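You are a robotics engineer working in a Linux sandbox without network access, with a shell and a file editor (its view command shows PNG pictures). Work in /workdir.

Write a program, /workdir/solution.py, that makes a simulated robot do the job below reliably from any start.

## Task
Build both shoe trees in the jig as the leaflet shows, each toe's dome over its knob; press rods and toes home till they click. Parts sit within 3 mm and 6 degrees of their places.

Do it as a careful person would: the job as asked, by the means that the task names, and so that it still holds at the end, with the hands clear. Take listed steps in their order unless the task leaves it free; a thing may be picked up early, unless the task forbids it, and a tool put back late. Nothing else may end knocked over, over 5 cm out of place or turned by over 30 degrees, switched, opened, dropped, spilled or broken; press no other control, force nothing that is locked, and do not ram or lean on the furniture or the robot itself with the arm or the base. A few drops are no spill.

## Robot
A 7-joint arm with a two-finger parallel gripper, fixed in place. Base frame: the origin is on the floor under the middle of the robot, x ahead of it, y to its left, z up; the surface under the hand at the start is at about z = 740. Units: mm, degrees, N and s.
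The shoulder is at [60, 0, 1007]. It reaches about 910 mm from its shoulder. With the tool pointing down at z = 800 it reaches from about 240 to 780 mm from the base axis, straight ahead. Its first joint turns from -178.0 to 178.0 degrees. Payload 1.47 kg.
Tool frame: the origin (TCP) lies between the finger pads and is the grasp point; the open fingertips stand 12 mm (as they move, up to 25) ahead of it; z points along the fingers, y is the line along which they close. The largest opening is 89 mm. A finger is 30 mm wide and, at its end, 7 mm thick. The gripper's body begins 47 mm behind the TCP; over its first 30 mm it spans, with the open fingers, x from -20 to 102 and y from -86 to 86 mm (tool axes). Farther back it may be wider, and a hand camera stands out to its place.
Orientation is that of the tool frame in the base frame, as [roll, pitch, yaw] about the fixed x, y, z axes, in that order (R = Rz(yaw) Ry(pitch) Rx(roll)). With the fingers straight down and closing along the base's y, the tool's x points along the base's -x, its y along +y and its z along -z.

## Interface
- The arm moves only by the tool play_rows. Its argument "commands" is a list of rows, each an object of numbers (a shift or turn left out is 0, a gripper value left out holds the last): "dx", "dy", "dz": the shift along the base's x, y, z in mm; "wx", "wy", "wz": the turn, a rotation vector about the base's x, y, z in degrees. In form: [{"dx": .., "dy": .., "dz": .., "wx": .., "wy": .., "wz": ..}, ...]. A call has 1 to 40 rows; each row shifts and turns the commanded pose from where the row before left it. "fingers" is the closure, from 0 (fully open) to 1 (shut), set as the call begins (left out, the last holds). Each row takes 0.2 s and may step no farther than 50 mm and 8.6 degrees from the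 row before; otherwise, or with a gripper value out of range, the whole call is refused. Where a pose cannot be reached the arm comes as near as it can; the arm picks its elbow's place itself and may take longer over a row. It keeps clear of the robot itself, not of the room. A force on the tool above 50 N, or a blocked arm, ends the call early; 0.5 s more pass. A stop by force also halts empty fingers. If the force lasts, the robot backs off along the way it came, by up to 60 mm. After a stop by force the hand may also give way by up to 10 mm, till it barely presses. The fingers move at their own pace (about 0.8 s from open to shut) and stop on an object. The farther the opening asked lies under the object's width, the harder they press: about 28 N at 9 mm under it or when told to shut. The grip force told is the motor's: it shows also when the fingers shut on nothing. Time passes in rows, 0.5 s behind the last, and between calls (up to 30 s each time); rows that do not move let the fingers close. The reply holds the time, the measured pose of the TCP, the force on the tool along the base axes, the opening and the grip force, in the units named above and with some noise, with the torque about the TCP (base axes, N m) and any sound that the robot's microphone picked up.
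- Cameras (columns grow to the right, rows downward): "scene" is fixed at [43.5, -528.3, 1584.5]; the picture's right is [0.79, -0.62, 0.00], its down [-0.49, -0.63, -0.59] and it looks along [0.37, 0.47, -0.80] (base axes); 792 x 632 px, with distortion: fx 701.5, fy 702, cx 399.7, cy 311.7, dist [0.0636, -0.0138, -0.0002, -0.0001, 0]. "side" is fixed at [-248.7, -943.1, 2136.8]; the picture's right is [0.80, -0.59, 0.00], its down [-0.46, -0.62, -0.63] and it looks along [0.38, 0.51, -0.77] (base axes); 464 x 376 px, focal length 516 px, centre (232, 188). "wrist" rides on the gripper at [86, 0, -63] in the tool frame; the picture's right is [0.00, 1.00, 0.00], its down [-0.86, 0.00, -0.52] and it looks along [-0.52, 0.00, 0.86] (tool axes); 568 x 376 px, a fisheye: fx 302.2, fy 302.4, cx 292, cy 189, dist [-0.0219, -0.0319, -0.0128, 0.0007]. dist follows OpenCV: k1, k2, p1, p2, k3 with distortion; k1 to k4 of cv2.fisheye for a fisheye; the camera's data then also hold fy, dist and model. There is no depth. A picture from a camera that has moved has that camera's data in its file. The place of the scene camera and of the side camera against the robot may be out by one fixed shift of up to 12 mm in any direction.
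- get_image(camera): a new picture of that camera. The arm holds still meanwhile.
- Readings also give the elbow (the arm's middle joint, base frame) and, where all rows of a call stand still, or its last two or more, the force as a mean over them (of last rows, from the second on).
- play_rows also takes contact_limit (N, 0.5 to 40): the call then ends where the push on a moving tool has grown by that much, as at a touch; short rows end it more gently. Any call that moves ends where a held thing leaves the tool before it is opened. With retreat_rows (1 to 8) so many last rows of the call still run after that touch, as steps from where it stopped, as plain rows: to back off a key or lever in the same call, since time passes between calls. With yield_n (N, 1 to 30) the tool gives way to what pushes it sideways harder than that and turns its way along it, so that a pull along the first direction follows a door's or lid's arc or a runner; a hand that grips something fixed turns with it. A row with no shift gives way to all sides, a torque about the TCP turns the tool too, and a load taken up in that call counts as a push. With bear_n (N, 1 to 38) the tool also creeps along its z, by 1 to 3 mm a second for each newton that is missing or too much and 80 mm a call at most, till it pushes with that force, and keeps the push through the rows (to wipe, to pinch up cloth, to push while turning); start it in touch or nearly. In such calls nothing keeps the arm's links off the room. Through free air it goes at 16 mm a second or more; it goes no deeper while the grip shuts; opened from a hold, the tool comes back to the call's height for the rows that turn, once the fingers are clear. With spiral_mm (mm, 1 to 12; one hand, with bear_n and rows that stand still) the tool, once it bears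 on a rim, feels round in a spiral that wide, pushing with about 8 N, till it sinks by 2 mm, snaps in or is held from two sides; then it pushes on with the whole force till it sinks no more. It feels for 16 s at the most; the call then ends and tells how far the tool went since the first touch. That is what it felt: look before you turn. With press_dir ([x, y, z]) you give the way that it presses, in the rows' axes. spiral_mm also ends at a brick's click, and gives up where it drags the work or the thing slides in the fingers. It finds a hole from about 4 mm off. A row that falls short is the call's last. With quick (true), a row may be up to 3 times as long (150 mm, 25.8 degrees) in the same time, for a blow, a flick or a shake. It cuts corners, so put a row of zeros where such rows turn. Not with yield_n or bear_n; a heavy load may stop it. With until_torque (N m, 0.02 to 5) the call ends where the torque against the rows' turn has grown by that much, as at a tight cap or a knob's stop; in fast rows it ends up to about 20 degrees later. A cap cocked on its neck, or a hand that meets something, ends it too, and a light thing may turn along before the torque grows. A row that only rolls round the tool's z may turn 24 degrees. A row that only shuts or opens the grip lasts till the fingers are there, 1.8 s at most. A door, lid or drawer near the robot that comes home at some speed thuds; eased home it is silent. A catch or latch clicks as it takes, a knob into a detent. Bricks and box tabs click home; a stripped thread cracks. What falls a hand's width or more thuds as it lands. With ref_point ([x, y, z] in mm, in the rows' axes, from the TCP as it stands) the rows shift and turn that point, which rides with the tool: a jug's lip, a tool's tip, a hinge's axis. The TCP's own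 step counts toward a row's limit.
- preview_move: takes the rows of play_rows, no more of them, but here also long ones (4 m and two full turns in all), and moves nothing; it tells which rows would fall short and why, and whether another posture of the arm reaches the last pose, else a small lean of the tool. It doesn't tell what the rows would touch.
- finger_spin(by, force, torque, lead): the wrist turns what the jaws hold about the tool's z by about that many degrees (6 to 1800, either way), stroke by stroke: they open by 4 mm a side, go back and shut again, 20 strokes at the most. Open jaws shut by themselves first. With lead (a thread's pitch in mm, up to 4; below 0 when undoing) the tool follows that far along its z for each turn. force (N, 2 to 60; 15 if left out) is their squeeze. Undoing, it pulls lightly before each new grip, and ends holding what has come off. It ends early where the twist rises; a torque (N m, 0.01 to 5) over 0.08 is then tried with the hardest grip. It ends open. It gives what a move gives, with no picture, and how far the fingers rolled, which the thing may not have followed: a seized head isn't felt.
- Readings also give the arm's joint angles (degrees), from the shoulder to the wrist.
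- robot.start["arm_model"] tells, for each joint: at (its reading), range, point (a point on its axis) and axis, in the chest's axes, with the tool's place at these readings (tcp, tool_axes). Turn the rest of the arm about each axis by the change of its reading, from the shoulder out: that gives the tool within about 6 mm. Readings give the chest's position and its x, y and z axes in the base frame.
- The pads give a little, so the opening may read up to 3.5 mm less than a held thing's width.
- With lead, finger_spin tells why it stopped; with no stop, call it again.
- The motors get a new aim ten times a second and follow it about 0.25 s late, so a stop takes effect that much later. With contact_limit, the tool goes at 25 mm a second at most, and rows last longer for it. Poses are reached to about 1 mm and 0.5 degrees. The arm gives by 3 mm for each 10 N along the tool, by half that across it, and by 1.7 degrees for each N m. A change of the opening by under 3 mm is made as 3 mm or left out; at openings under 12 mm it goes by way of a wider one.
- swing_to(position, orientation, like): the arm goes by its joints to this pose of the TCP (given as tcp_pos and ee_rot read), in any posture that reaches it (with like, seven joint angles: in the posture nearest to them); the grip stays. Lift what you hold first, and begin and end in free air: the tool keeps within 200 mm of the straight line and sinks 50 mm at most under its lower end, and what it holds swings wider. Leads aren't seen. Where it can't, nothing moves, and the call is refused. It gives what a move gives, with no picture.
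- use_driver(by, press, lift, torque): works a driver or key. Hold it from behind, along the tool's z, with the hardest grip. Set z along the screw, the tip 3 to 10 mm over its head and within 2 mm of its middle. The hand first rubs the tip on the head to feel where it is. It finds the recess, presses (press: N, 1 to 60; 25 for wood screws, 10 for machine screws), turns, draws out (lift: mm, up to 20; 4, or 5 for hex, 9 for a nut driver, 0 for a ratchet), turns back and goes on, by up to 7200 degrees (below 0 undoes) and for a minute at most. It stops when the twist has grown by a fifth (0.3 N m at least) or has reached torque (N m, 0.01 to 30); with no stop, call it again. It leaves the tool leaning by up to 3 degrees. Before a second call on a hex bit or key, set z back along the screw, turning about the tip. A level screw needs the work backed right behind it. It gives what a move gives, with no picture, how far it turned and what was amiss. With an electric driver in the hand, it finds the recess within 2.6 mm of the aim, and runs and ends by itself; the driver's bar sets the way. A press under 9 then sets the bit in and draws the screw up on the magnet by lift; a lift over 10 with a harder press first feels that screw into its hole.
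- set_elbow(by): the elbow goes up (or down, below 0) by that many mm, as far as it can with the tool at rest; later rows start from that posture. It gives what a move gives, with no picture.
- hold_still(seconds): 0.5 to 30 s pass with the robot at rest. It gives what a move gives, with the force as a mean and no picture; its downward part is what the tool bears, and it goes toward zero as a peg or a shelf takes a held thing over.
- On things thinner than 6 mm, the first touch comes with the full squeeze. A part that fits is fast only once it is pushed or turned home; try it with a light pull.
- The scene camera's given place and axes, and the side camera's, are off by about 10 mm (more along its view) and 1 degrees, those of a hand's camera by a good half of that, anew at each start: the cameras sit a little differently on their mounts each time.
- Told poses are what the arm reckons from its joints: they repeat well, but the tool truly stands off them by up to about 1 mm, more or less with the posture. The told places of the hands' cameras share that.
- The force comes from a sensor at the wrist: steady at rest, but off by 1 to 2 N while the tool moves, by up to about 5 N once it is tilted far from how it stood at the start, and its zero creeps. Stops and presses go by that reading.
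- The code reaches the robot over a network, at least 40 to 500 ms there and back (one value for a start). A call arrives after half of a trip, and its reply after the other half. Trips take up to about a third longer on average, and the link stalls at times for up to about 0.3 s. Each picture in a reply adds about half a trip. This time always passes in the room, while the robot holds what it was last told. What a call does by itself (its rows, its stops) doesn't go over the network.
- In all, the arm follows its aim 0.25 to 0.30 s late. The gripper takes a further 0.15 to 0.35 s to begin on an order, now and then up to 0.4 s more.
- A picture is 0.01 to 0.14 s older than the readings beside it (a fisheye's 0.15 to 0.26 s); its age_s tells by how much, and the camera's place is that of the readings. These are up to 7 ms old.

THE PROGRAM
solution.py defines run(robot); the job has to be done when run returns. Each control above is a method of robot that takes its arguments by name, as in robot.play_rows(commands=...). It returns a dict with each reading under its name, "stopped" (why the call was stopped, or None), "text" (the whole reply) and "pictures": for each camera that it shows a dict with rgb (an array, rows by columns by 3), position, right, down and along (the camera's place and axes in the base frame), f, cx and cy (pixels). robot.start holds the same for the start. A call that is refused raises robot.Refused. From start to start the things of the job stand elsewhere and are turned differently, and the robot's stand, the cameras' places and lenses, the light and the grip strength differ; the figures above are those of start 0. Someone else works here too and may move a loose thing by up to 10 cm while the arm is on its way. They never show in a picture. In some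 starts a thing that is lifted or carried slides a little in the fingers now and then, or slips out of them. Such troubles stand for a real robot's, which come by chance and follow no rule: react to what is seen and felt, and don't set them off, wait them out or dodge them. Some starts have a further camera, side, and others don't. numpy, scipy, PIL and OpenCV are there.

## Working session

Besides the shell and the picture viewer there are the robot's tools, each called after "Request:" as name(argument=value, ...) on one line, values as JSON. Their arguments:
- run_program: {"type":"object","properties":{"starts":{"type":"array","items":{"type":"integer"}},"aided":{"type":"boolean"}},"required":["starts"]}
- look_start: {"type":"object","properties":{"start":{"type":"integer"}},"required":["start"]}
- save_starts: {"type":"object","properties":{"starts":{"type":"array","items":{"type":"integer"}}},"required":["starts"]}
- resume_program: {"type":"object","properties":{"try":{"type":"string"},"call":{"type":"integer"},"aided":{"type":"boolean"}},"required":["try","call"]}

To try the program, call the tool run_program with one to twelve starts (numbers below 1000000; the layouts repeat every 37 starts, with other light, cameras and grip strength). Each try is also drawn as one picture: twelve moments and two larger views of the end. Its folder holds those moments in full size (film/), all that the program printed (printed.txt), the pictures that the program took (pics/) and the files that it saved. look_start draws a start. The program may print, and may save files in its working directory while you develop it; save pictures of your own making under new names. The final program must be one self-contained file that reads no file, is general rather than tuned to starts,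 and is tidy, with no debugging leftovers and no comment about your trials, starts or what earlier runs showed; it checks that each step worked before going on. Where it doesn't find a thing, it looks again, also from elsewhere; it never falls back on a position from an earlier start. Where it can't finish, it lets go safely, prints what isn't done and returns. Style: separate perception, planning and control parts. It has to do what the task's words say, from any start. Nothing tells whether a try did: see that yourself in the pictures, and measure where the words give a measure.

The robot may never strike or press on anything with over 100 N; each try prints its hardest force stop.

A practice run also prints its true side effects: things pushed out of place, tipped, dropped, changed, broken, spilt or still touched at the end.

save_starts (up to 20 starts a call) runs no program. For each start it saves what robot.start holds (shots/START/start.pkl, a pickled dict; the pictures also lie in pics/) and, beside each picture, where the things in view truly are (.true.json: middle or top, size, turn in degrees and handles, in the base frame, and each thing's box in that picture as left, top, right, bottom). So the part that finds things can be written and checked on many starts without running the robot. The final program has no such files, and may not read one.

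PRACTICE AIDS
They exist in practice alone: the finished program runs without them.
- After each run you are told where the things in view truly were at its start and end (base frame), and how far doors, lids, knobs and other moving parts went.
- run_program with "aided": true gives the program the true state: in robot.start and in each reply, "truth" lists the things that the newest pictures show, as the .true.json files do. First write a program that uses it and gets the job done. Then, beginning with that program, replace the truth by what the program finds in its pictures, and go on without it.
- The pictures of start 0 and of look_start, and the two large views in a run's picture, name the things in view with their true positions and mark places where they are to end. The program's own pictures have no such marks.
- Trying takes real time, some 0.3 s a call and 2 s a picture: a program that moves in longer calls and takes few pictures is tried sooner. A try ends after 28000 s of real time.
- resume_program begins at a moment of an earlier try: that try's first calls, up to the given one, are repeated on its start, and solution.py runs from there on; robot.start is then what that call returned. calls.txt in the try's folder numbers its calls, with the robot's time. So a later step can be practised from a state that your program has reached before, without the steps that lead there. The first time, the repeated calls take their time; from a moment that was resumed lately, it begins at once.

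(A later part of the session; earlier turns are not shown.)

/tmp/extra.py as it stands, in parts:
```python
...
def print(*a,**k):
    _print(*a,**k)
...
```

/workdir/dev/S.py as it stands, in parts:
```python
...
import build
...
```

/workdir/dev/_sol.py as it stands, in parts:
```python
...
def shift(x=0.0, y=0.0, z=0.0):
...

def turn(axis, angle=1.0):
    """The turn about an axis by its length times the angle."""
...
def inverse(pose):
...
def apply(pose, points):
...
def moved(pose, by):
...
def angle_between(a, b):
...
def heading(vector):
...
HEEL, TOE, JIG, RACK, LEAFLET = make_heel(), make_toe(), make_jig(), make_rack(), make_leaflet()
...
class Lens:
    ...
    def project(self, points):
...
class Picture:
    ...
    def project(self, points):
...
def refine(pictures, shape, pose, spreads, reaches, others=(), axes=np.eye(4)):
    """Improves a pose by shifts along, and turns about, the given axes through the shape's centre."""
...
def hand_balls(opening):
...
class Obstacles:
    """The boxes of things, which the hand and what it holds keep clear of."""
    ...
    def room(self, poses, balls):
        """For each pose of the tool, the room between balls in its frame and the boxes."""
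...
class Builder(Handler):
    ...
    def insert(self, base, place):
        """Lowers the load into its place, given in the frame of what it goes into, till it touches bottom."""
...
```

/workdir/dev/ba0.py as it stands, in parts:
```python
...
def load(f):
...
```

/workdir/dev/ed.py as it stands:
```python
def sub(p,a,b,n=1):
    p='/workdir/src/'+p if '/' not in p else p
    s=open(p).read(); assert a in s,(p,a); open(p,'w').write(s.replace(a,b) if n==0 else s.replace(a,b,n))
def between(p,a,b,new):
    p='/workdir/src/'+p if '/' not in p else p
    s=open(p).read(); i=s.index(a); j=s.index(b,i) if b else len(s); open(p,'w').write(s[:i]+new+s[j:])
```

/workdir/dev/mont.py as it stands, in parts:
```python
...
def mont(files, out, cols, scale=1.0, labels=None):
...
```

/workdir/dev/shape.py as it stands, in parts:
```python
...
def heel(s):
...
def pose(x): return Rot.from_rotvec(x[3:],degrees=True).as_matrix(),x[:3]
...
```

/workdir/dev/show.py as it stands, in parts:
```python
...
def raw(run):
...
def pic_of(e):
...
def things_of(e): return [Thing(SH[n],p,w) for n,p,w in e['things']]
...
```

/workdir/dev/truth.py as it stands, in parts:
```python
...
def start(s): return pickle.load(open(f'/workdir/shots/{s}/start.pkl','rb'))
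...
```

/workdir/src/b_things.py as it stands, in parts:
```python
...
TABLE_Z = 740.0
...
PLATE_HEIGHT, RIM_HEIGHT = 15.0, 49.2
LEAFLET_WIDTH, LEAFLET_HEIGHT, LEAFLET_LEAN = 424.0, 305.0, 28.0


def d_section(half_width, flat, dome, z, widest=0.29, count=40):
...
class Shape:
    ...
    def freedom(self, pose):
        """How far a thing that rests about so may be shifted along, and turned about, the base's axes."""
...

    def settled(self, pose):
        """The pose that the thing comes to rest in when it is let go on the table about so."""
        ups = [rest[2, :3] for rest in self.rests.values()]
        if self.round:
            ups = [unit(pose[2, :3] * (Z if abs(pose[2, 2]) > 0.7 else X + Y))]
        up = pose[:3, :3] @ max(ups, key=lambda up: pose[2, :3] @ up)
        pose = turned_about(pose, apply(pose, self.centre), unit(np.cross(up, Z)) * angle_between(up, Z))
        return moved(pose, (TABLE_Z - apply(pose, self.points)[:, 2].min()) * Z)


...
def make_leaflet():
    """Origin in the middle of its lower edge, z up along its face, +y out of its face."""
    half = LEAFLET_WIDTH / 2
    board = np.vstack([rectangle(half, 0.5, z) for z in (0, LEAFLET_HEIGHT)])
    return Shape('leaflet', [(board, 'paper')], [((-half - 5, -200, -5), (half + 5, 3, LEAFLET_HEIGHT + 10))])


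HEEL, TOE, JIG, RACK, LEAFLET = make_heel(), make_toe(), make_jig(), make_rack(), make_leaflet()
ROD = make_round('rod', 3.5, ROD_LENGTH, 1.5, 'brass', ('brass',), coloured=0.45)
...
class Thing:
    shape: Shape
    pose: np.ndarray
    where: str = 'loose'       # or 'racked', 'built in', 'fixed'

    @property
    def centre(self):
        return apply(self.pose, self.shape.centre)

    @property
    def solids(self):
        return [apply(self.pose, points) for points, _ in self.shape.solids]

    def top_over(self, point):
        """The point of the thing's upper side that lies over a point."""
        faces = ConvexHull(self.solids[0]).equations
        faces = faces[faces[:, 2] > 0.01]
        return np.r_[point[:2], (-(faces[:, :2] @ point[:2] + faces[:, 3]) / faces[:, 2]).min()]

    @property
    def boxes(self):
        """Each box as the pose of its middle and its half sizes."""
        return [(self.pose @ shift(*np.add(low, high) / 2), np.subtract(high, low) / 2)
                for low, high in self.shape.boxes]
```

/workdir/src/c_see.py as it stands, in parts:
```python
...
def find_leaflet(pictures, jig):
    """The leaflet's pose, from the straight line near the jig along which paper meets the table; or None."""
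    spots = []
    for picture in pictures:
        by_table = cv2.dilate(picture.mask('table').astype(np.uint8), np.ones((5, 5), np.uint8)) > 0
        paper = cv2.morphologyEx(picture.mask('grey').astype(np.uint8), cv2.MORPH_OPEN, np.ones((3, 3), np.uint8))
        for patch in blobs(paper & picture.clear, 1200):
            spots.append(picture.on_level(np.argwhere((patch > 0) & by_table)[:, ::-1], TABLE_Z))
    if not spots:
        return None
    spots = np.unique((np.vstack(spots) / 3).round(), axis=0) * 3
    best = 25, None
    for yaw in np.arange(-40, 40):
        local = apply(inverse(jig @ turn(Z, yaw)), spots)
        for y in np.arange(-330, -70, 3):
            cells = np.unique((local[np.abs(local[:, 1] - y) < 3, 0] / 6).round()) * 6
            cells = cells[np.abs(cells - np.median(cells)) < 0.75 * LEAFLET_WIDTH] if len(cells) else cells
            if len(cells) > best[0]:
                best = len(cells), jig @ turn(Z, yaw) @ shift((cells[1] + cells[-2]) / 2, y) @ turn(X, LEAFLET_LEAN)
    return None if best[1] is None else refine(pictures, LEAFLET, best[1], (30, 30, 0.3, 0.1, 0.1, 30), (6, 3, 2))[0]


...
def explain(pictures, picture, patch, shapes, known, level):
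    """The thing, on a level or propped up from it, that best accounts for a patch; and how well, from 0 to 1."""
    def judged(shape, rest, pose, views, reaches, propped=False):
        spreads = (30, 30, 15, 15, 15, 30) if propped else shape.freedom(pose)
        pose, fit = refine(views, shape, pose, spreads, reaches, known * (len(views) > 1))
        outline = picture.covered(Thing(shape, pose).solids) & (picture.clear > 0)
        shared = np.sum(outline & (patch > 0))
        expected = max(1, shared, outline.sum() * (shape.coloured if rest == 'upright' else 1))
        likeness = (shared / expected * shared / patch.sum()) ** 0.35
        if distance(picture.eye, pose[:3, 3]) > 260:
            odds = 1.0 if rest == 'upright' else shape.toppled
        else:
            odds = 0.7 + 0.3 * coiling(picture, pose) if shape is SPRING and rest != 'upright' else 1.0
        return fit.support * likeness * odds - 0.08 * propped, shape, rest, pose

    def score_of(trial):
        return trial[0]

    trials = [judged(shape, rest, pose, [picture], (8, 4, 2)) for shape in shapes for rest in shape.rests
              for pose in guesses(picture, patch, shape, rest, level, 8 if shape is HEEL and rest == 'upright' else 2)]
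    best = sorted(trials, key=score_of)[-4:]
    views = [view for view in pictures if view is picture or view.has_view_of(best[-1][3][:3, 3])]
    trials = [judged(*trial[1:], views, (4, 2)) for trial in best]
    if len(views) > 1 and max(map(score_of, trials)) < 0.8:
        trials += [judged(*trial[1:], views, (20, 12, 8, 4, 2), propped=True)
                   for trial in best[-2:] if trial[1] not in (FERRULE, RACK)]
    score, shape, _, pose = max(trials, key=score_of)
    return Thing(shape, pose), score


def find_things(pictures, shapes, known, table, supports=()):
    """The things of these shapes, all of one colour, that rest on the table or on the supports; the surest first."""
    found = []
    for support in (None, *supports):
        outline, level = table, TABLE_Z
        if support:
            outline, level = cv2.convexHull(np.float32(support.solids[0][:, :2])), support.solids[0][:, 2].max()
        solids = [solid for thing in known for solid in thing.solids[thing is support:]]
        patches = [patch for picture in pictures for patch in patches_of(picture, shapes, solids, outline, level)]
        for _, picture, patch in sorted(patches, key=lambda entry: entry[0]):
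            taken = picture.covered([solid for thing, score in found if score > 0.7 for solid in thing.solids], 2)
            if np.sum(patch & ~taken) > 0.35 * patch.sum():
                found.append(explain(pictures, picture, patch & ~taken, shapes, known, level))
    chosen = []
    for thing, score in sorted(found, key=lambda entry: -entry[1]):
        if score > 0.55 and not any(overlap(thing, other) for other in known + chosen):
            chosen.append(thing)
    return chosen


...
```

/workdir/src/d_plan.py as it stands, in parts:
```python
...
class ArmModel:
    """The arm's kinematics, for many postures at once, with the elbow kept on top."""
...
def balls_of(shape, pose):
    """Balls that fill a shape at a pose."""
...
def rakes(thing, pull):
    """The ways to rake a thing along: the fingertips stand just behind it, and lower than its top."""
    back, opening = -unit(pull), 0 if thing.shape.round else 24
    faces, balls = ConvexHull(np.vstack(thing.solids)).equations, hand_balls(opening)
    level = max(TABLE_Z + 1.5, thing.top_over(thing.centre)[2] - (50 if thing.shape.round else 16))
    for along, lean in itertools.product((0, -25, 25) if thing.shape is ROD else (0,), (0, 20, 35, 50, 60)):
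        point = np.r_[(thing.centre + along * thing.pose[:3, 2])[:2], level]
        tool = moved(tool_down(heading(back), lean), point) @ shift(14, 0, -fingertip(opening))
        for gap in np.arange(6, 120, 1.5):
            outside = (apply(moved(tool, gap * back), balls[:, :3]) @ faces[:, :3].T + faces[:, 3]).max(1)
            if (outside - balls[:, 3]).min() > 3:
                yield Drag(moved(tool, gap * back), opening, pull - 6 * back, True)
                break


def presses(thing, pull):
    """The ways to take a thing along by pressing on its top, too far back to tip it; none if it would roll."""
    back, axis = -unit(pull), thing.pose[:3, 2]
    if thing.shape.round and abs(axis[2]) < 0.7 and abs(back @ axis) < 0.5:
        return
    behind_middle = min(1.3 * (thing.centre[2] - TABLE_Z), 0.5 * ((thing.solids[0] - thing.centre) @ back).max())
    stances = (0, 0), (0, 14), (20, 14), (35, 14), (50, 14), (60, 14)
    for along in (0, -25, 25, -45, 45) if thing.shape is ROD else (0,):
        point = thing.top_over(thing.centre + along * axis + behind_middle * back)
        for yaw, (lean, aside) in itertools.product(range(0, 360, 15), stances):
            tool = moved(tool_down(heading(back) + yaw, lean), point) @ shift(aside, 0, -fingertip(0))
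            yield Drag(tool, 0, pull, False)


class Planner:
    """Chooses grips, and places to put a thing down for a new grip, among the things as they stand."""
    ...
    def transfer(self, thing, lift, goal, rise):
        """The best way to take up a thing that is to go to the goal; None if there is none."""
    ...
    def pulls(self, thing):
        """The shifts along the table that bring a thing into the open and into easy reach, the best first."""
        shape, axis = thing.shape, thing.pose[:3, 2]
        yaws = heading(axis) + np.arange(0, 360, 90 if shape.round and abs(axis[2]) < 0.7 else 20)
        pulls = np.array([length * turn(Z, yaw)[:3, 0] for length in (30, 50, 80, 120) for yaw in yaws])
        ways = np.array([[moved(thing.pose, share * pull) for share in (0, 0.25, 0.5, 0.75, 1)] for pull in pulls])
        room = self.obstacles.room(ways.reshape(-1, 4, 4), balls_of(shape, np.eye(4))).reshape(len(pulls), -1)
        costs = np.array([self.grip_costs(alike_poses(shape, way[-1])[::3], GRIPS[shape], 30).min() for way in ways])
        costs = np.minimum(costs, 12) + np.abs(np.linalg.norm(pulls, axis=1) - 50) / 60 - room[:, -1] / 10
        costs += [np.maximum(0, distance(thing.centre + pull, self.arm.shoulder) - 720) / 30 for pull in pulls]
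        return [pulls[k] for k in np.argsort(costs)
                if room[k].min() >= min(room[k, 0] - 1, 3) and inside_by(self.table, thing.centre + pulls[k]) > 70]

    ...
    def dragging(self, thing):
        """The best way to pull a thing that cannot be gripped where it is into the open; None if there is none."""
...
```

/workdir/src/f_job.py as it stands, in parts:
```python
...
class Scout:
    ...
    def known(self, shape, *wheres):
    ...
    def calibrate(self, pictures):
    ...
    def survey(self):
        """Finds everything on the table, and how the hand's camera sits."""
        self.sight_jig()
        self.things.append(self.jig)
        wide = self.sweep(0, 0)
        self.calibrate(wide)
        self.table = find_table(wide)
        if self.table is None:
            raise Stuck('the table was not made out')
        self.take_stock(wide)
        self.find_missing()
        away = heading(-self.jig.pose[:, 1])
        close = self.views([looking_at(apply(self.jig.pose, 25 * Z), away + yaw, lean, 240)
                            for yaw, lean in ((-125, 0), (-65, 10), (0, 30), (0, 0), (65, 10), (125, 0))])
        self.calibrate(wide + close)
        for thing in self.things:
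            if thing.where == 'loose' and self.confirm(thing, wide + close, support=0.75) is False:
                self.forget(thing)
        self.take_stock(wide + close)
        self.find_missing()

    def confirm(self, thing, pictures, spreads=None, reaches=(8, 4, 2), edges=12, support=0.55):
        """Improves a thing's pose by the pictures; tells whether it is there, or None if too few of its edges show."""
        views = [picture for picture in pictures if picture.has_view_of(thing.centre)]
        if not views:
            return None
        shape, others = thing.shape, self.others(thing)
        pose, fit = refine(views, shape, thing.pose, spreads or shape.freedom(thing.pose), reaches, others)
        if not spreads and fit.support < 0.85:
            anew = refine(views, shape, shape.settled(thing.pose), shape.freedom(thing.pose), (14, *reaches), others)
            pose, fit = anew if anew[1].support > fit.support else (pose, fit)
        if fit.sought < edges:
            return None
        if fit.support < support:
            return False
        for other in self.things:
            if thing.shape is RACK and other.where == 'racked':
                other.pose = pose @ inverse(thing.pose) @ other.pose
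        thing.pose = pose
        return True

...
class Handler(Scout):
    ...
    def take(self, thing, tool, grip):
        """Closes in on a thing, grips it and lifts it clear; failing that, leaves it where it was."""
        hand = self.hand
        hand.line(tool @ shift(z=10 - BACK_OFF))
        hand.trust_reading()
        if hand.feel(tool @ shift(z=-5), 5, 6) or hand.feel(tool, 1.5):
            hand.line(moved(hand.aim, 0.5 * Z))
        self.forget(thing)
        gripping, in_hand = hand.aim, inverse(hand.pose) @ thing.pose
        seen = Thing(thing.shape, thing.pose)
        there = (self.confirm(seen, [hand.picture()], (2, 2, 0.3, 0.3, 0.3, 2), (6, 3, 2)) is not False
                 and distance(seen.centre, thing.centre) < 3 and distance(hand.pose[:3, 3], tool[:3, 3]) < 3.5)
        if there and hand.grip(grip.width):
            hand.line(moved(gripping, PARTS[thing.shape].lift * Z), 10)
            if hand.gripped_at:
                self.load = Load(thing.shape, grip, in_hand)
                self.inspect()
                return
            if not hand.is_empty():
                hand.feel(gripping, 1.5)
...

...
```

```bash
cd /workdir && grep -v "confirm<search\|truth-est" runs/037_start226/trace.txt | awk '/Trouble with a spring: it slipped/{f=1} f' | cut -c1-150 | awk '!/explain/ || $NF>0.55' | uniq | head -60; python3 dev/audit.py runs/037_start226 | head -8
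```

```text
425 ## Trouble with a spring: it slipped in the fingers.
449    explain spring [346.  366.4 763.1] [-0.  1. -0.] 0.64
453 approach spring [589.1 113.2 790.2] cost 1.8 final True w 13.6 z [-0.  0. -1.]
463   #61 confirm<approach rack [-0.  -0.1  0.1  0.   0.   0.1 -0.2] 0.99 180
463   #61 confirm<approach spring [ 0.2 -0.  -0.   0.  -0.  -0.  -0.3] 0.93 56
470   #62 confirm<take spring [ 0.2  0.9 -0.1  0.1 -0.1 -0.  -0.5] 0.92 81
472    set_opening<grip [589.4 113.  817. ] F [ 1.5 -0.4 -0.3] w 14.0   
474   #63 inspect<take spring [ 0.   0.2  0.1 -0.  -0.1 -0.  -0.2] 1.0 27
479   #64 inspect<insert spring [-0.1  0.1  0.   0.  -0.1  0.  -0.3] 0.94 27
479   #64 confirm<insert heel [ 0.2  0.3 -0.  -0.   0.  -0.4 -0. ] 0.97 53
492    feel<insert [345.  431.8 874.7] F [ 0.9 -0.5  0.2] w 14.0 stopped in row 11: TOUCH  
492  inserted [-0.1  0.  -1.2] w 14.0 tilt 0.2
495   #65 confirm<is_seen spring [-0.4 -0.1  0.8 -0.   0.1 -0.   0.1] 0.87 51
495 approach spring [346.  366.4 763.1] cost 14.5 final False w 45.0 z [-0.1  0.2 -1. ]
504   #66 confirm<approach spring [-2.8 -0.4 -0.   0.  -0.  -0.1 -0.2] 0.76 56
504   #66 confirm<approach spring [ 7.4  2.2 -0.  -0.   0.   2.8 -0. ] 0.84 12
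504 drag spring [353.4 368.6 746.8]
515   #68 confirm<drag spring [ 3.6  1.2 -0.   0.  -0.  -7.5  0. ] 0.83 13
515   #68 confirm<drag spring [ 5.3  1.8 -0.   0.  -0.  -1.7 -0. ] 0.92 6
515 ## Trouble with a spring: it is not where it was.
536    explain spring [354.2 373.6 763.1] [-0.  1.  0.] 0.56
540 drag spring [354.2 373.6 763.1]
546   #77 confirm<drag spring [-0.1 -0.3 -0.1  0.  -0.   1.3 -0.2] 0.75 94
546   #77 confirm<drag spring [ 0.  0. -0.  0. -0. -0.  0.] 0.0 0
549    set_opening<drag [356.3 368.1 891. ] F [ 1.3  0.  -0.8] w 0.0   
549   !travel there is no clear way [364.  376.6 827.1] [ 0.   0.6 -0.8]
549 ## Trouble with a spring: there is no clear way.
553 drag spring [354.1 373.3 763. ]
562   #79 confirm<drag spring [ 2.4  1.6  0.  -0.  -0.  -0.7  0.2] 0.75 94
562   #79 confirm<drag spring [ 3.5 -1.3  0.  -0.   0.   1.1 -0. ] 1.0 2
562 ## Trouble with a spring: it is not where it was.
580    explain spring [349.4 368.5 757.9] [-0.  1. -0.] 0.61
585 drag spring [349.4 368.5 757.9]
590   #88 confirm<drag spring [-0.3 -0.3 -0.1  0.  -0.   0.2 -0.5] 0.83 73
590   #88 confirm<drag spring [ 5.7  7.2 -0.   0.  -0.   2.3 -0. ] 1.0 3
590 ## Trouble with a spring: it is not where it was.
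608    explain spring [347.6 368.7 763.1] [0. 1. 0.] 0.67
629    explain spring [479.9 302.7 762.8] [ 0.  1. -0.] 0.64
629    explain spring [349.3 369.8 763.1] [0. 1. 0.] 0.58
644    explain spring [352.  368.3 763.1] [0. 1. 0.] 0.75
644    explain spring [479.9 302.7 762.8] [ 0.  1. -0.] 0.64
644    explain spring [349.3 369.8 763.1] [0. 1. 0.] 0.58
644    explain spring [479.9 302.7 762.8] [ 0.  1. -0.] 0.64
644    explain spring [349.3 369.8 763.1] [0. 1. 0.] 0.58
673    explain spring [607.5 346.9 746.8] [-0.  1.  0.] 0.67
708   !travel there is no clear way [  70.5  671.  1082. ] [ 0.5  0.  -0.9]
775    explain spring [349.1 367.4 763.1] [-0.  1. -0.] 0.59
785 approach spring [349.1 367.4 763.1] cost 14.5 final False w 45.0 z [-0.1  0.2 -1. ]
793   #122 confirm<approach spring [ 0.4  2.3 -0.   0.  -0.  -2.6 -0.5] 0.83 56
793   #122 confirm<approach spring [ 1.   7.9 -0.  -0.   0.  20.3 -0. ] 0.84 10
793 ## Trouble with a spring: it is not where it was.
814    explain spring [349.4 367.3 763. ] [0. 1. 0.] 0.66
834    explain spring [351.5 365.8 763.1] [0. 1. 0.] 0.59
872    explain spring [607.6 341.1 746.8] [-0.  1.  0.] 0.6
872    explain spring [358.2 370.3 750.9] [-0.   1.   0.1] 0.57
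872    explain spring [607.6 341.1 746.8] [-0.  1.  0.] 0.6
872    explain spring [358.2 370.3 750.9] [-0.   1.   0.1] 0.57
872    explain spring [607.6 341.1 746.8] [-0.  1.  0.] 0.6
872    explain spring [358.2 370.3 750.9] [-0.   1.   0.1] 0.57
906   !travel there is no clear way [  70.5  671.  1082. ] [ 0.5  0.  -0.9]
runs/037_start226 insert looks 16 put_downs 3
   #54 t=429 spring true [350. 367. 762.] tilt 90 vs built in d=109 stands<recover<build_i
   #182 t=1166 ferrule true [218. 371. 746.] tilt 0 vs loose d=86 take<fetch<build_in
   425 ## Trouble with a spring: it slipped in the fingers.
   504 drag spring [353.4 368.6 746.8]
   515 ## Trouble with a spring: it is not where it was.
   540 drag spring [354.2 373.6 763.1]
   549 ## Trouble with a spring: there is no clear way.
```

```bash
cd /workdir && grep -v "confirm<search\|truth-est" runs/037_start226/trace.txt | awk '$1>=906 && $1<1130' | cut -c1-170 | awk '!/explain/ || $NF>0.55' | uniq | head -48; python3 - <<'E'
import sys; sys.path.insert(0,'/workdir/dev')
from show import *
L=raw('runs/037_start226')
for i in (6,14,len(L)-1):
    lf=[t for t in things_of(L[i]) if t.shape is LEAFLET][0]; print(i,lf.centre,heading(lf.pose[:,0]))
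print({t['name'] for e in L for t in e['truth']})
print([(i,t) for i,e in enumerate(L) for t in e['truth'] if t['name']=='leaflet'][:2])
E
```

```text
906   !travel there is no clear way [  70.5  671.  1082. ] [ 0.5  0.  -0.9]
912 approach spring [351.5 366.2 763.1] cost 8.4 final True w 13.6 z [ 0.6  0.4 -0.7]
917   #144 confirm<approach spring [-2.5 -0.1 -0.  -0.   0.  -4.4 -0.3] 0.73 55
917   #144 confirm<approach spring [ 2.2 11.1  0.  -0.   0.  13.8  0. ] 0.92 5
917 ## Trouble with a spring: it is not where it was.
941    explain spring [350.1 371.1 763.1] [ 0.  1. -0.] 0.62
941    explain spring [349.3 366.3 763.1] [0. 1. 0.] 0.63
941    explain spring [350.1 371.1 763.1] [ 0.  1. -0.] 0.62
941    explain spring [349.3 366.3 763.1] [0. 1. 0.] 0.63
941    explain spring [350.1 371.1 763.1] [ 0.  1. -0.] 0.62
941    explain spring [349.3 366.3 763.1] [0. 1. 0.] 0.63
962    explain spring [349.2 368.7 763.1] [0. 1. 0.] 0.58
1035   !travel there is no clear way [  70.5  671.  1082. ] [ 0.5  0.  -0.9]
1035    explain spring [1014.6  286.   746.8] [ 0.  1. -0.] 0.6
1062    explain spring [350.  369.1 763.1] [ 0.  1. -0.] 0.62
1074 approach spring [350.  369.1 763.1] cost 12.4 final True w 13.6 z [ 0.6  0.4 -0.7]
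1079   #171 confirm<approach spring [-0.7 -2.7 -0.  -0.  -0.  -2.1 -0.4] 0.81 55
1079   #171 confirm<approach spring [ 0.3 -0.4 -0.  -0.  -0.  -0.7 -0.1] 0.6 14
1086   #172 confirm<take spring [-0.4  0.8 -0.1  0.  -0.  -1.7 -0.6] 0.78 78
1088    set_opening<grip [341.9 361.9 785.7] F [ 0.  -0.2 -0.5] w 12.8   
1090   #173 inspect<take spring [-0.  0. -0. -0.  0.  0. -0.] 0.74 18
1090   #173 inspect<take spring [-0.1 -0.6 -0.1 -0.   0.   0.  -0.1] 0.74 17
1096   #174 inspect<insert spring [ 0.1  0.2  0.1  0.  -0.  -0.   0.2] 0.66 16
1096   #174 inspect<insert spring [ 0.1  0.3  0.1  0.  -0.  -0.   0.1] 0.65 16
1096   #174 confirm<insert heel [ 0.4  0.3 -0.  -0.  -0.  -0.5 -0.2] 0.94 63
1109    feel<insert [303.5 453.1 858. ] F [ 0.1 -0.4  0.4] w 12.8 stopped in row 9: TOUCH  
1109  inserted [ 0.2 -0.5  0.1] w 12.8 tilt 179.8
1112   #175 confirm<is_seen spring [ 0.1  0.6 -0.9  0.  -0.  -0.  -0.2] 0.89 41
1112 approach ferrule [678.1 185.3 746. ] cost 1.8 final True w 16 z [-0. -0. -1.]
1121   #176 confirm<approach ferrule [ 0.8  0.1 -0.  -0.   0.  -0.  -0. ] 1.0 31
1127   #177 confirm<take ferrule [ 0.5  0.3 -0.  -0.   0.   0.  -0.1] 0.97 46
1129    set_opening<grip [678.7 185.3 766.3] F [ 1.   0.  -0.8] w 15.1   
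6 [543.87 541.37 874.84] 117.20842672117354
14 [543.87 541.37 874.84] 117.20842672117354
226 [543.87 541.37 874.84] 117.20842672117354
{'brass rod', 'coil spring', 'heel block', 'toe block', 'spring ferrule'}
[]
```

```bash
cd /workdir && ls runs/037_start226/film | tr '\n' ' '; python3 - <<'E'
import sys; sys.path.insert(0,'/workdir/dev')
from show import *
L=raw('runs/037_start226'); lf=[t for t in things_of(L[14]) if t.shape is LEAFLET][0]
ob=Obstacles([lf]); 
for i,e in enumerate(L):
    p=pic_of(dict(e,mount=L[-1]['mount']))
    if 'sweep' in e['tag'] or i==len(L)-1:
        pose,fit=refine([p],LEAFLET,lf.pose,(30,30,0.3,0.1,0.1,30),(8,4,2))
        if fit.edges>45 and (i<5 or i%3==0): print(i,round(e['t']),fit.values[[0,1,5]].round(1),fit.edges,end=' | ')
print(); r=[(round(ob.room(e['tool'][None],hand_balls(e['opening']))[0]),i) for i,e in enumerate(L)]; print(sorted(r)[:5])
E
```

```text
00_0s.png 01_52s.png 02_90s.png 03_150s.png 04_213s.png 05_347s.png 06_489s.png 07_731s.png 08_860s.png 09_1074s.png 10_1257s.png 11_1519s.png 0 8 [ 7.2 -0.5 -0.1] 93 | 1 12 [5.7 0.9 0. ] 146 | 2 14 [6.6 1.6 0.1] 157 | 3 18 [ 9.2 -0.5  0.1] 127 | 4 22 [11.4 -1.4  0.1] 84 | 96 620 [ 5.3  1.  -0. ] 162 | 99 629 [10.6 -0.8  0.1] 100 | 105 670 [ 9.6 -0.9  0.2] 142 | 108 701 [ 6.   0.5 -0. ] 175 | 111 721 [ 8.  -2.9 -0.1] 98 | 114 731 [ 8.8 -1.5  0.1] 149 | 117 765 [ 6.8  1.8 -0.2] 92 | 120 775 [12.7 -0.8  0.2] 93 | 129 821 [ 7.4 -2.7 -0. ] 101 | 132 830 [ 8.9 -1.3  0. ] 149 | 135 862 [ 6.5  1.4 -0. ] 91 | 138 872 [12.7 -0.6  0.2] 93 | 141 901 [ 7.5  0.5 -0. ] 149 | 153 955 [7.3 1.4 0. ] 179 | 159 999 [ 9.7 -0.6  0.2] 142 | 162 1028 [ 6.5  1.2 -0.1] 171 | 165 1049 [ 7.2 -3.  -0.1] 99 | 168 1058 [ 8.4 -1.1  0.1] 150 | 
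[(30, 0), (30, 1), (30, 2), (30, 3), (30, 4)]
```

View /workdir/runs/037_start226/film.png

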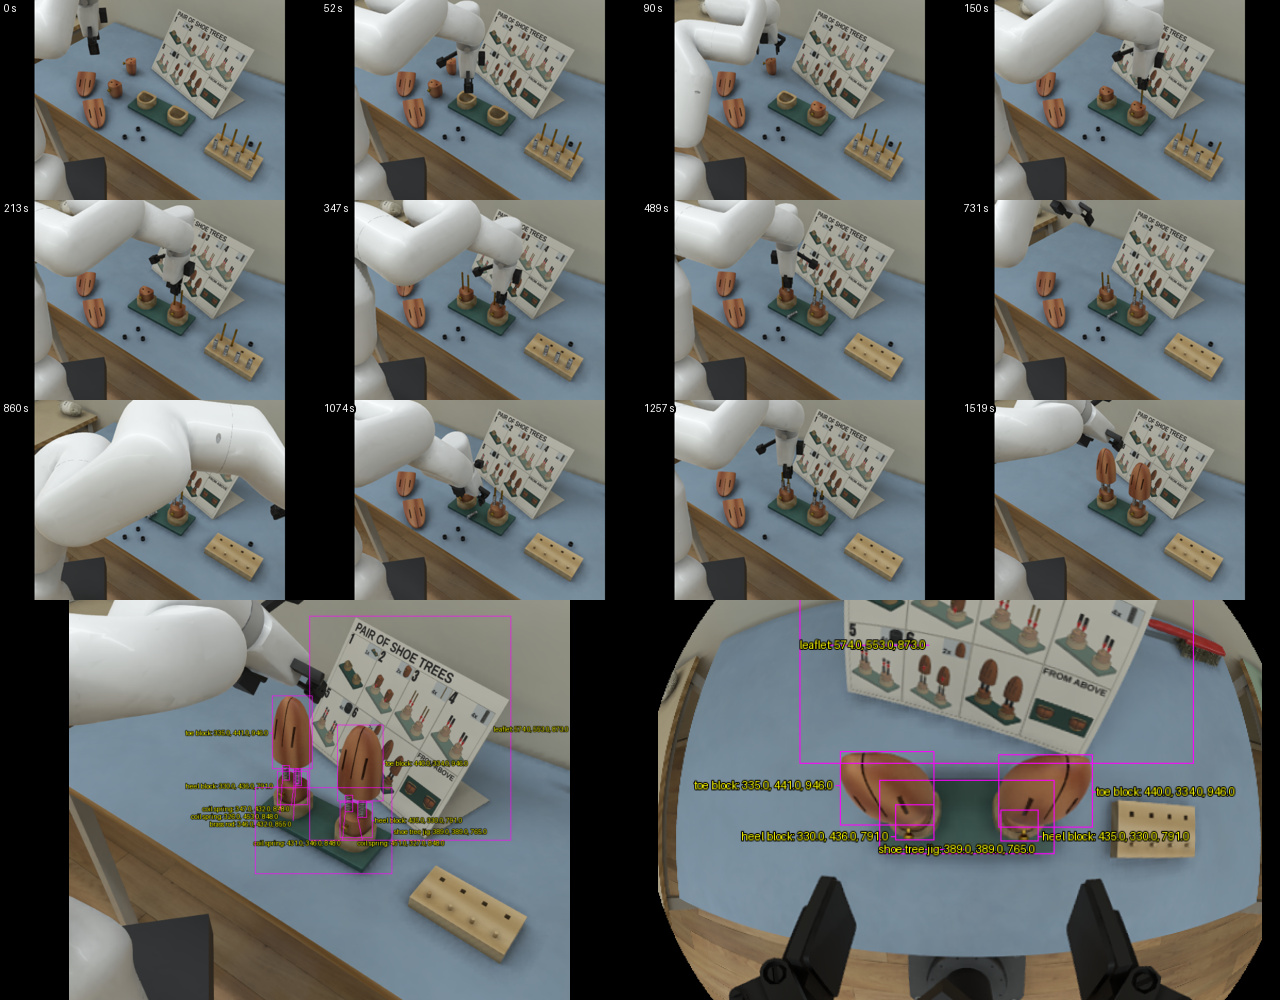

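```bash
cd /workdir && python3 - <<'E'
import sys; sys.path.insert(0,'/workdir/dev')
from ed import sub,between
B,C,D,E,F='b_things.py','c_see.py','d_plan.py','e_control.py','f_job.py'
sub(B,'''    def settled(self, pose):
        """The pose that the thing comes to rest in when it is let go on the table about so."""''',
'''    def settled(self, pose, level=TABLE_Z):
        """The pose that the thing comes to rest in when it is let go on a level about so."""''')
sub(B,"        return moved(pose, (TABLE_Z - apply(pose, self.points)[:, 2].min()) * Z)","        return moved(pose, (level - apply(pose, self.points)[:, 2].min()) * Z)")
sub(B,"""    where: str = 'loose'       # or 'racked', 'built in', 'fixed'
""","""    where: str = 'loose'       # or 'racked', 'built in', 'fixed'
    level: float = TABLE_Z     # what a loose thing rests on: the table, the jig's plate or the rack
""")
sub(B,'''    def top_over(self, point):''','''    @property
    def screens(self):
        """The solids in whose outlines no other thing is sought; parts that roll end up at the leaflet's foot."""
        if self.shape is LEAFLET:
            return [apply(self.pose, np.maximum(LEAFLET.points, (-np.inf, -np.inf, LEAFLET_MARGIN)))]
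        return self.solids

    def top_over(self, point):''')
sub(B,"LEAFLET_WIDTH, LEAFLET_HEIGHT, LEAFLET_LEAN = 424.0, 305.0, 28.0\n","LEAFLET_WIDTH, LEAFLET_HEIGHT, LEAFLET_LEAN = 424.0, 305.0, 28.0\nLEAFLET_MARGIN = 16.0          # up to here from its foot there are no pictures on it\n")
sub(C,"for solid in thing.solids[thing is support:]]","for solid in thing.screens[thing is support:]]")
sub(C,"    return Thing(shape, pose), score","    return Thing(shape, pose, level=level), score")
sub(D,"level = max(TABLE_Z + 1.5, thing.top_over","level = max(thing.level + 1.5, thing.top_over")
sub(D,"1.3 * (thing.centre[2] - TABLE_Z)","1.3 * (thing.centre[2] - thing.level)")
sub(F,"""            anew = refine(views, shape, shape.settled(thing.pose), shape.freedom(thing.pose), (14, *reaches), others)""",
"""            settled = shape.settled(thing.pose, thing.level)
            anew = refine(views, shape, settled, shape.freedom(thing.pose), (14, *reaches), others)""")
sub(F,"seen = Thing(thing.shape, thing.pose)","seen = Thing(thing.shape, thing.pose)")
sub(C,"""    return None if best[1] is None else refine(pictures, LEAFLET, best[1], (30, 30, 0.3, 0.1, 0.1, 30), (6, 3, 2))[0]
""",'''    return None if best[1] is None else refine_leaflet(pictures, best[1])


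def refine_leaflet(pictures, pose):
    return refine(pictures, LEAFLET, pose, (30, 30, 0.3, 0.1, 0.1, 30), (8, 6, 3, 2))[0]
''')
sub(F,"""        self.calibrate(wide + close)
""","""        self.calibrate(wide + close)
        for leaflet in self.known(LEAFLET):
            leaflet.pose = refine_leaflet(wide + close, leaflet.pose)
""")
E
cat > /tmp/lf.py <<'E'
import sys; sys.path.insert(0,'/workdir/dev')
from show import *
for run in sorted(glob.glob('runs/037_*')):
    L=raw(run); n=[i for i,e in enumerate(L) if e['tag'].startswith('approach')][0]; e=L[n]
    lf=[t for t in things_of(e) if t.shape is LEAFLET][0]
    P=[pic_of(dict(x,mount=e['mount'])) for x in L[:n]]
    new=refine_leaflet(P,lf.pose); d=inverse(lf.pose)@new
    pose,fit=refine(P,LEAFLET,new,(30,30,10,5,0.1,30),(3,2,2),axes=new@turn(X,-28))
    print(run[5:],(d[:3,3]).round(1),round(heading(d[:,0]),2),'free',fit.values.round(1),round(fit.support,2),fit.sought)
    if '221' in run: print('  rod',apply(inverse(new),(571,496,743.5)),apply(inverse(pose),(571,496,743.5)))
E
python3 /tmp/lf.py
```

```text
037_start217 [ 4.2 -2.6  3.3] -0.06 free [-0.1 -5.8 -1.3  3.4 -0.   0.  -0.9] 0.93 804
037_start221 [ 2.2 -2.7  3.4] -0.11 free [-0.1 -6.  -1.7  3.4 -0.1  0.1 -1. ] 0.97 778
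  rod [58.78  4.97 -0.53] [58.76  1.85 -2.33]
037_start222 [-4.3  1.2  1.9] -0.03 free [ 0.1 -4.9 -0.6  3.   0.  -0.  -0.7] 0.98 978
037_start223 [ 3.2 -3.6  3.4] 0.07 free [ 0.5 -5.2 -0.9  3.5  0.   0.  -0.6] 0.98 878
037_start224 [ 1.9 -1.7  2.6] 0.01 free [ 0.4 -7.7 -1.6  4.6 -0.   0.  -0.7] 0.97 774
037_start225 [-0.4 -3.3  4.4] -0.24 free [ 0.3 -2.6  0.4  1.7  0.1 -0.  -0.1] 0.97 1161
037_start226 [-2.4 -5.6  4.2] -0.28 free [ 0.5 -3.4  0.1  1.5  0.1 -0.  -0. ] 0.93 1529
037_start227 [ 3.2 -1.4  2.8] 0.16 free [ 0.2 -4.4 -1.1  2.1  0.   0.   0.4] 0.91 1192
037_start228 [ 4.8 -2.4  3.6] -0.13 free [-0.2 -3.9 -0.2  2.2 -0.1 -0.  -1. ] 0.96 1285
037_start229 [-2.   8.4 -3.1] -0.11 free [-0.  -4.6 -0.8  2.6  0.   0.  -0.8] 0.98 934
037_start230 [-0.2  1.   1.3] -0.01 free [-0.4 -4.4 -1.1  2.4 -0.1 -0.  -0.9] 0.98 1056
037_start231 [-2.2  1.1  0.6] -0.12 free [-0.2 -4.8 -0.9  2.9  0.  -0.1 -0.5] 0.89 974
```

```bash
cd /workdir && cat > /tmp/lf.py <<'E'
import sys; sys.path.insert(0,'/workdir/dev')
from show import *
for run in sorted(glob.glob('runs/037_*')):
    L=raw(run); n=[i for i,e in enumerate(L) if e['tag'].startswith('approach')][0]; e=L[n]
    lf=[t for t in things_of(e) if t.shape is LEAFLET][0]
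    P=[pic_of(dict(x,mount=e['mount'])) for x in L[:n]]+[pic_of(x) for x in L[n:] if 'views' in x['tag']][:12]
    new=refine_leaflet(P,lf.pose)
    pose=new
    for _ in range(2): pose,fit=refine(P,LEAFLET,pose,(30,30,10,5,0.01,30),(3,2,2),axes=turn(Z,heading(new[:,0])))
    print(run[5:],'z0',(pose[2,3]-740).round(1),'lean',round(angle_between(pose[:3,2],Z),1),'blur',fit.values[-1].round(2),round(fit.support,2),fit.sought)
    if '221' in run:
        print('  rod',apply(inverse(pose),(571,496,743.5)),apply(inverse(shift(*pose[:3,3])@turn(Z,heading(pose[:,0]))),(571,496,743.5)))
        print([t for t in L[90]['truth'] if 'rod' in t['name'] and t['centre'][2]<750])
E
python3 /tmp/lf.py; python3 - <<'E'
import sys; sys.path.insert(0,'/workdir/dev')
from show import *
a=cv2.imread('/workdir/runs/037_start226/film/00_0s.png'); b=cv2.imread('/workdir/runs/037_start221/film/11_664s.png'); print(a.shape)
L=raw('runs/037_start221'); c=np.array([571,496,744.])
ims=[]
for i in (85,88,96,97):
    p=pic_of(L[i]); u=p.project(c).astype(int)
    ims.append(cv2.resize(np.pad(p.rgb[...,::-1].astype(np.uint8),((60,60),(60,60),(0,0)))[u[1]+10:u[1]+110,u[0]+10:u[0]+110],None,fx=3,fy=3,interpolation=cv2.INTER_CUBIC))
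h,w=a.shape[:2]; ims.append(cv2.resize(a[int(h*.35):int(h*.65),int(w*.62):int(w*.62)+int(h*.3)],(300,300),interpolation=cv2.INTER_CUBIC))
ims.append(cv2.resize(b[int(h*.3):int(h*.6),int(w*.58):int(w*.58)+int(h*.3)],(300,300),interpolation=cv2.INTER_CUBIC))
mont(ims,'/workdir/out/m1.png',3)
E
```

```text
037_start217 z0 4.9 lean 29.6 blur 0.23 0.92 1480
037_start221 z0 3.6 lean 30.8 blur -1.0 0.98 1856
  rod [58.82  2.95 -1.71] [58.82  3.41 -0.07]
[{'name': 'brass rod', 'centre': [571.0, 496.0, 744.0], 'size': [7.0, 7.0, 109.0], 'yaw': 45.0, 'tilt': 90, 'foot_top_z': [739.0, 748.0]}]
037_start222 z0 5.3 lean 31.4 blur -0.69 0.98 978
037_start223 z0 4.2 lean 31.1 blur -0.41 0.98 1268
037_start224 z0 5.8 lean 32.9 blur -0.66 0.97 773
037_start225 z0 4.3 lean 30.0 blur -0.1 0.97 1315
037_start226 z0 3.6 lean 30.2 blur -0.56 0.94 2813
037_start227 z0 3.7 lean 30.5 blur 0.4 0.91 1191
037_start228 z0 4.2 lean 30.8 blur -0.95 0.96 1931
037_start229 z0 4.3 lean 30.9 blur -0.81 0.98 934
037_start230 z0 3.7 lean 30.8 blur -0.97 0.98 1056
037_start231 z0 4.1 lean 31.3 blur -0.57 0.89 974
(400, 640, 3)
```

View /workdir/out/m1.png

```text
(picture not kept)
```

```bash
cd /workdir && python3 - <<'E'
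import sys; sys.path.insert(0,'/workdir/dev')
from ed import sub,between
B,C,D,E,F='b_things.py','c_see.py','d_plan.py','e_control.py','f_job.py'
sub(B,"424.0, 305.0, 28.0\n","424.0, 305.0, 30.5\nLEAFLET_FOOT = 3.5             # its lower edge is this high over the table\n")
sub(B,"[((-half - 5, -200, -5), (half + 5, 3, LEAFLET_HEIGHT + 10))]","[((-half - 5, -200, 0), (half + 5, 1, LEAFLET_HEIGHT + 10))]")
sub(C,"""                best = len(cells), jig @ turn(Z, yaw) @ shift((cells[1] + cells[-2]) / 2, y) @ turn(X, LEAFLET_LEAN)""",
"""                foot = shift((cells[1] + cells[-2]) / 2, y, LEAFLET_FOOT)
                best = len(cells), jig @ turn(Z, yaw) @ foot @ turn(X, LEAFLET_LEAN)""")
E
cat dev/x_resume.py; grep -n "" runs/037_start221/calls.txt | awk -F'[: ]+' '$0~/ 50[0-9]\./' | head -8 | cut -c1-140; cat > dev/t_leaf.py <<'E'
import sys; sys.path.insert(0,'/workdir/dev')
from show import *
st=pickle.load(open(sorted(glob.glob('/workdir/shots/*/start.pkl'))[0],'rb')); arm=ArmModel(st)
L=raw('runs/037_start221'); e=L[88]; T=things_of(e); jig=T[1]
lf=[t for t in T if t.shape is LEAFLET][0]
lf.pose=find_leaflet([pic_of(dict(x,mount=e['mount'])) for x in L[:11]],jig.pose)
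print('leaflet',lf.pose[:3,3],apply(inverse(lf.pose),(571,496,743.5)))
if __name__=='__main__':
  for g in ([87,88],range(89,94),range(94,99)):
    F=find_things([pic_of(L[i]) for i in g],[ROD],T[1:],e['table']); print(list(g),[(f.centre,apply(inverse(lf.pose),f.centre)) for f in F])
  rod=F[0]; heel=[t for t in T if t.shape is HEEL][1]; goal=heel.pose@shift(14,0,29)
  P=Planner(arm,Obstacles(T),e['table'],[])
  for d in (0,):
    th=rod; t0=time.time(); tr=P.transfer(th,35,goal,37.5); t1=time.time(); dr=P.dragging(th)
    print(th.centre,'room',P.obstacles.room(th.pose[None],balls_of(ROD,np.eye(4))),tr and (round(tr.cost,1),tr.final),dr and (dr.pull,dr.raking,dr.tool[:3,3],dr.tool[:3,2],dr.tool[:3,0]),round(t1-t0,1),round(time.time()-t1,1))
    print(np.array(P.pulls(th))@lf.pose[:3,:3])
E
python3 dev/t_leaf.py
```

```text
def run(robot):
    st=_pk.load(open('/workdir/shots/72/start.pkl','rb')); L=_pk.load(open('/workdir/runs/'+_RUN+'/log.pkl','rb')); e=L[_PIC]
    SH={s.name:s for s in (HEEL,TOE,ROD,SPRING,FERRULE,JIG,RACK,LEAFLET,PEDESTAL)}
    robot.start.update({k:st[k] for k in ('arm_model','chest axes','chest position') if k not in robot.start})
    b=Builder(robot); b.things=[Thing(SH[n],p,w) for n,p,w in e['things']]; b.table=e['table']; b.jig=b.known(JIG)[0]; b.hand.mount_error=e['mount']
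    try:
        for heel in b.known(HEEL,'built in'):
            if not any(distance(t.centre[:2],heel.centre[:2])<30 for t in b.known(TOE,'built in')): b.build_in(TOE,heel,shift(0,0,57))
        print('built')
    except Stuck as e: print('stuck',e)
    finally: _pk.dump(_LOG,open('log.pkl','wb'))
    b.withdraw()
279:279 500.0 s play_rows
280:280 501.9 s play_rows
281:281 504.3 s play_rows
282:282 504.5 s get_image
283:283 506.8 s play_rows
284:284 509.1 s play_rows
285:285 509.2 s get_image
leaflet [613.07 455.07 744.05] [58.62  2.29 -2.06]
[87, 88] [(array([572.14, 496.95, 743.5 ]), array([58.54,  1.01, -1.31]))]
[89, 90, 91, 92, 93] [(array([569.98, 495.14, 743.5 ]), array([58.68,  3.44, -2.74]))]
[94, 95, 96, 97, 98] [(array([572.34, 496.19, 743.5 ]), array([57.85,  1.34, -1.5 ]))]
[572.34 496.19 743.5 ] room [-2.74] None (array([-34.96,  35.75,   0.  ]), False, array([531.85, 518.25, 770.5 ]), array([-0.,  0., -1.]), array([-0.87, -0.49,  0.  ])) 0.3 1.9
[[ -1.33  43.01 -25.46]
 [ -2.13  68.82 -40.74]
 [ -3.2  103.22 -61.11]
 [ -0.8   25.81 -15.28]
 [ 49.98   1.12  -0.72]
 [-49.98  -1.12   0.72]
 [ 29.99   0.67  -0.43]
 [-29.99  -0.67   0.43]
 [ 79.97   1.79  -1.15]
 [119.96   2.69  -1.73]]
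```

```bash
cd /workdir && python3 - <<'E'
import sys; sys.path.insert(0,'/workdir/dev')
from ed import sub,between
D='d_plan.py'
sub(D,"""        pulls = np.array([length * turn(Z, yaw)[:3, 0] for length in (30, 50, 80, 120) for yaw in yaws])""",
"""        lengths = (30, 50, 80, 120, 170, 230) if shape is ROD else (30, 50, 80, 120)
        pulls = np.array([length * turn(Z, yaw)[:3, 0] for length in lengths for yaw in yaws])""")
E
cat >> dev/t_leaf.py <<'E'
  for x in (-150,-100,-50,0,58,100,150):
   for yaw in (-2,0,2):
    pose=shift(*lf.pose[:2,3],743.5)@turn(Z,heading(lf.pose[:,0]))@shift(x,3.4+abs(yaw))@turn(Z,yaw)@turn(Y,90)
    th=Thing(ROD,pose); tr=P.transfer(th,35,goal,37.5); dr=P.dragging(th); inl=lambda v:(v@turn(Z,heading(lf.pose[:,0]))[:3,:3]).round(1)
    print(x,yaw,tr and round(tr.cost,1),dr and (inl(dr.pull),dr.raking,inl(apply(dr.tool,(0,0,23.5))-th.centre),inl(dr.tool[:3,2]),inl(dr.tool[:3,0])))
E
python3 dev/t_leaf.py | tail -21
```

```text
-150 -2 None (array([30., -1.,  0.]), False, array([-43.4,  -4.9,  14.2]), array([ 0.5, -0.6, -0.6]), array([ 0.4, -0.5,  0.8]))
-150 0 None (array([50.,  0.,  0.]), False, array([47.5, 12.1,  3.5]), array([ 0., -0., -1.]), array([0.5, 0.9, 0. ]))
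-150 2 None (array([50. ,  1.7,  0. ]), False, array([47. , -4.7, 14.2]), array([ 0.6, -0.5, -0.6]), array([ 0.5, -0.4,  0.8]))
-100 -2 None (array([-50. ,   1.7,   0. ]), False, array([-34.3,  -5.2,  14.2]), array([ 0.5, -0.6, -0.6]), array([ 0.4, -0.5,  0.8]))
-100 0 None (array([50.,  0.,  0.]), False, array([36.8, 13.5,  3.5]), array([ 0.,  0., -1.]), array([-0.3,  1. ,  0. ]))
-100 2 None (array([50. ,  1.7,  0. ]), False, array([29.5, -1.9, 11.5]), array([-0.5, -0.2, -0.8]), array([-0.8, -0.2,  0.6]))
-50 -2 None (array([-50. ,   1.7,   0. ]), False, array([-34.3,  -5.2,  14.2]), array([ 0.5, -0.6, -0.6]), array([ 0.4, -0.5,  0.8]))
-50 0 None (array([50.,  0.,  0.]), False, array([16.8, 13.5,  3.5]), array([ 0.,  0., -1.]), array([-0.3,  1. ,  0. ]))
-50 2 None (array([50. ,  1.7,  0. ]), False, array([29.5, -1.9, 11.5]), array([-0.5, -0.2, -0.8]), array([-0.8, -0.2,  0.6]))
0 -2 None (array([-50. ,   1.7,   0. ]), False, array([-34.3,  -5.2,  14.2]), array([ 0.5, -0.6, -0.6]), array([ 0.4, -0.5,  0.8]))
0 0 None (array([50.,  0.,  0.]), False, array([-33.2,  13.5,   3.5]), array([ 0.,  0., -1.]), array([-0.3,  1. ,  0. ]))
0 2 None (array([229.9,   8. ,   0. ]), False, array([50.6, -4. , 11.5]), array([ 0.5, -0.3, -0.8]), array([ 0.7, -0.4,  0.6]))
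58 -2 None (array([-50. ,   1.7,   0. ]), False, array([-32.8,  -3.4,  14.2]), array([ 0.6, -0.4, -0.6]), array([ 0.5, -0.3,  0.8]))
58 0 None (array([-50.,   0.,   0.]), False, array([-44.1,  13.5,   3.5]), array([ 0.,  0., -1.]), array([-0.3,  1. ,  0. ]))
58 2 None (array([229.9,   8. ,   0. ]), False, array([50.6, -4. , 11.5]), array([ 0.5, -0.3, -0.8]), array([ 0.7, -0.4,  0.6]))
100 -2 None (array([-50. ,   1.7,   0. ]), False, array([-52.3,   8.8,   3.5]), array([ 0.,  0., -1.]), array([-0.8,  0.5,  0. ]))
100 0 None (array([-50.,   0.,   0.]), False, array([33.2, 13.5,  3.5]), array([ 0., -0., -1.]), array([0.3, 1. , 0. ]))
100 2 None (array([229.9,   8. ,   0. ]), False, array([50.6, -4. , 11.5]), array([ 0.5, -0.3, -0.8]), array([ 0.7, -0.4,  0.6]))
150 -2 None (array([80. , -2.8,  0. ]), False, array([-56.1,  14.1,   3.5]), array([ 0.,  0., -1.]), array([-0.5,  0.9,  0. ]))
150 0 None (array([-50.,   0.,   0.]), False, array([-16.8,  13.5,   3.5]), array([ 0., -0., -1.]), array([0.3, 1. , 0. ]))
150 2 None (array([169.9,   5.9,   0. ]), False, array([50.6, -4. , 11.5]), array([ 0.5, -0.3, -0.8]), array([ 0.7, -0.4,  0.6]))
```

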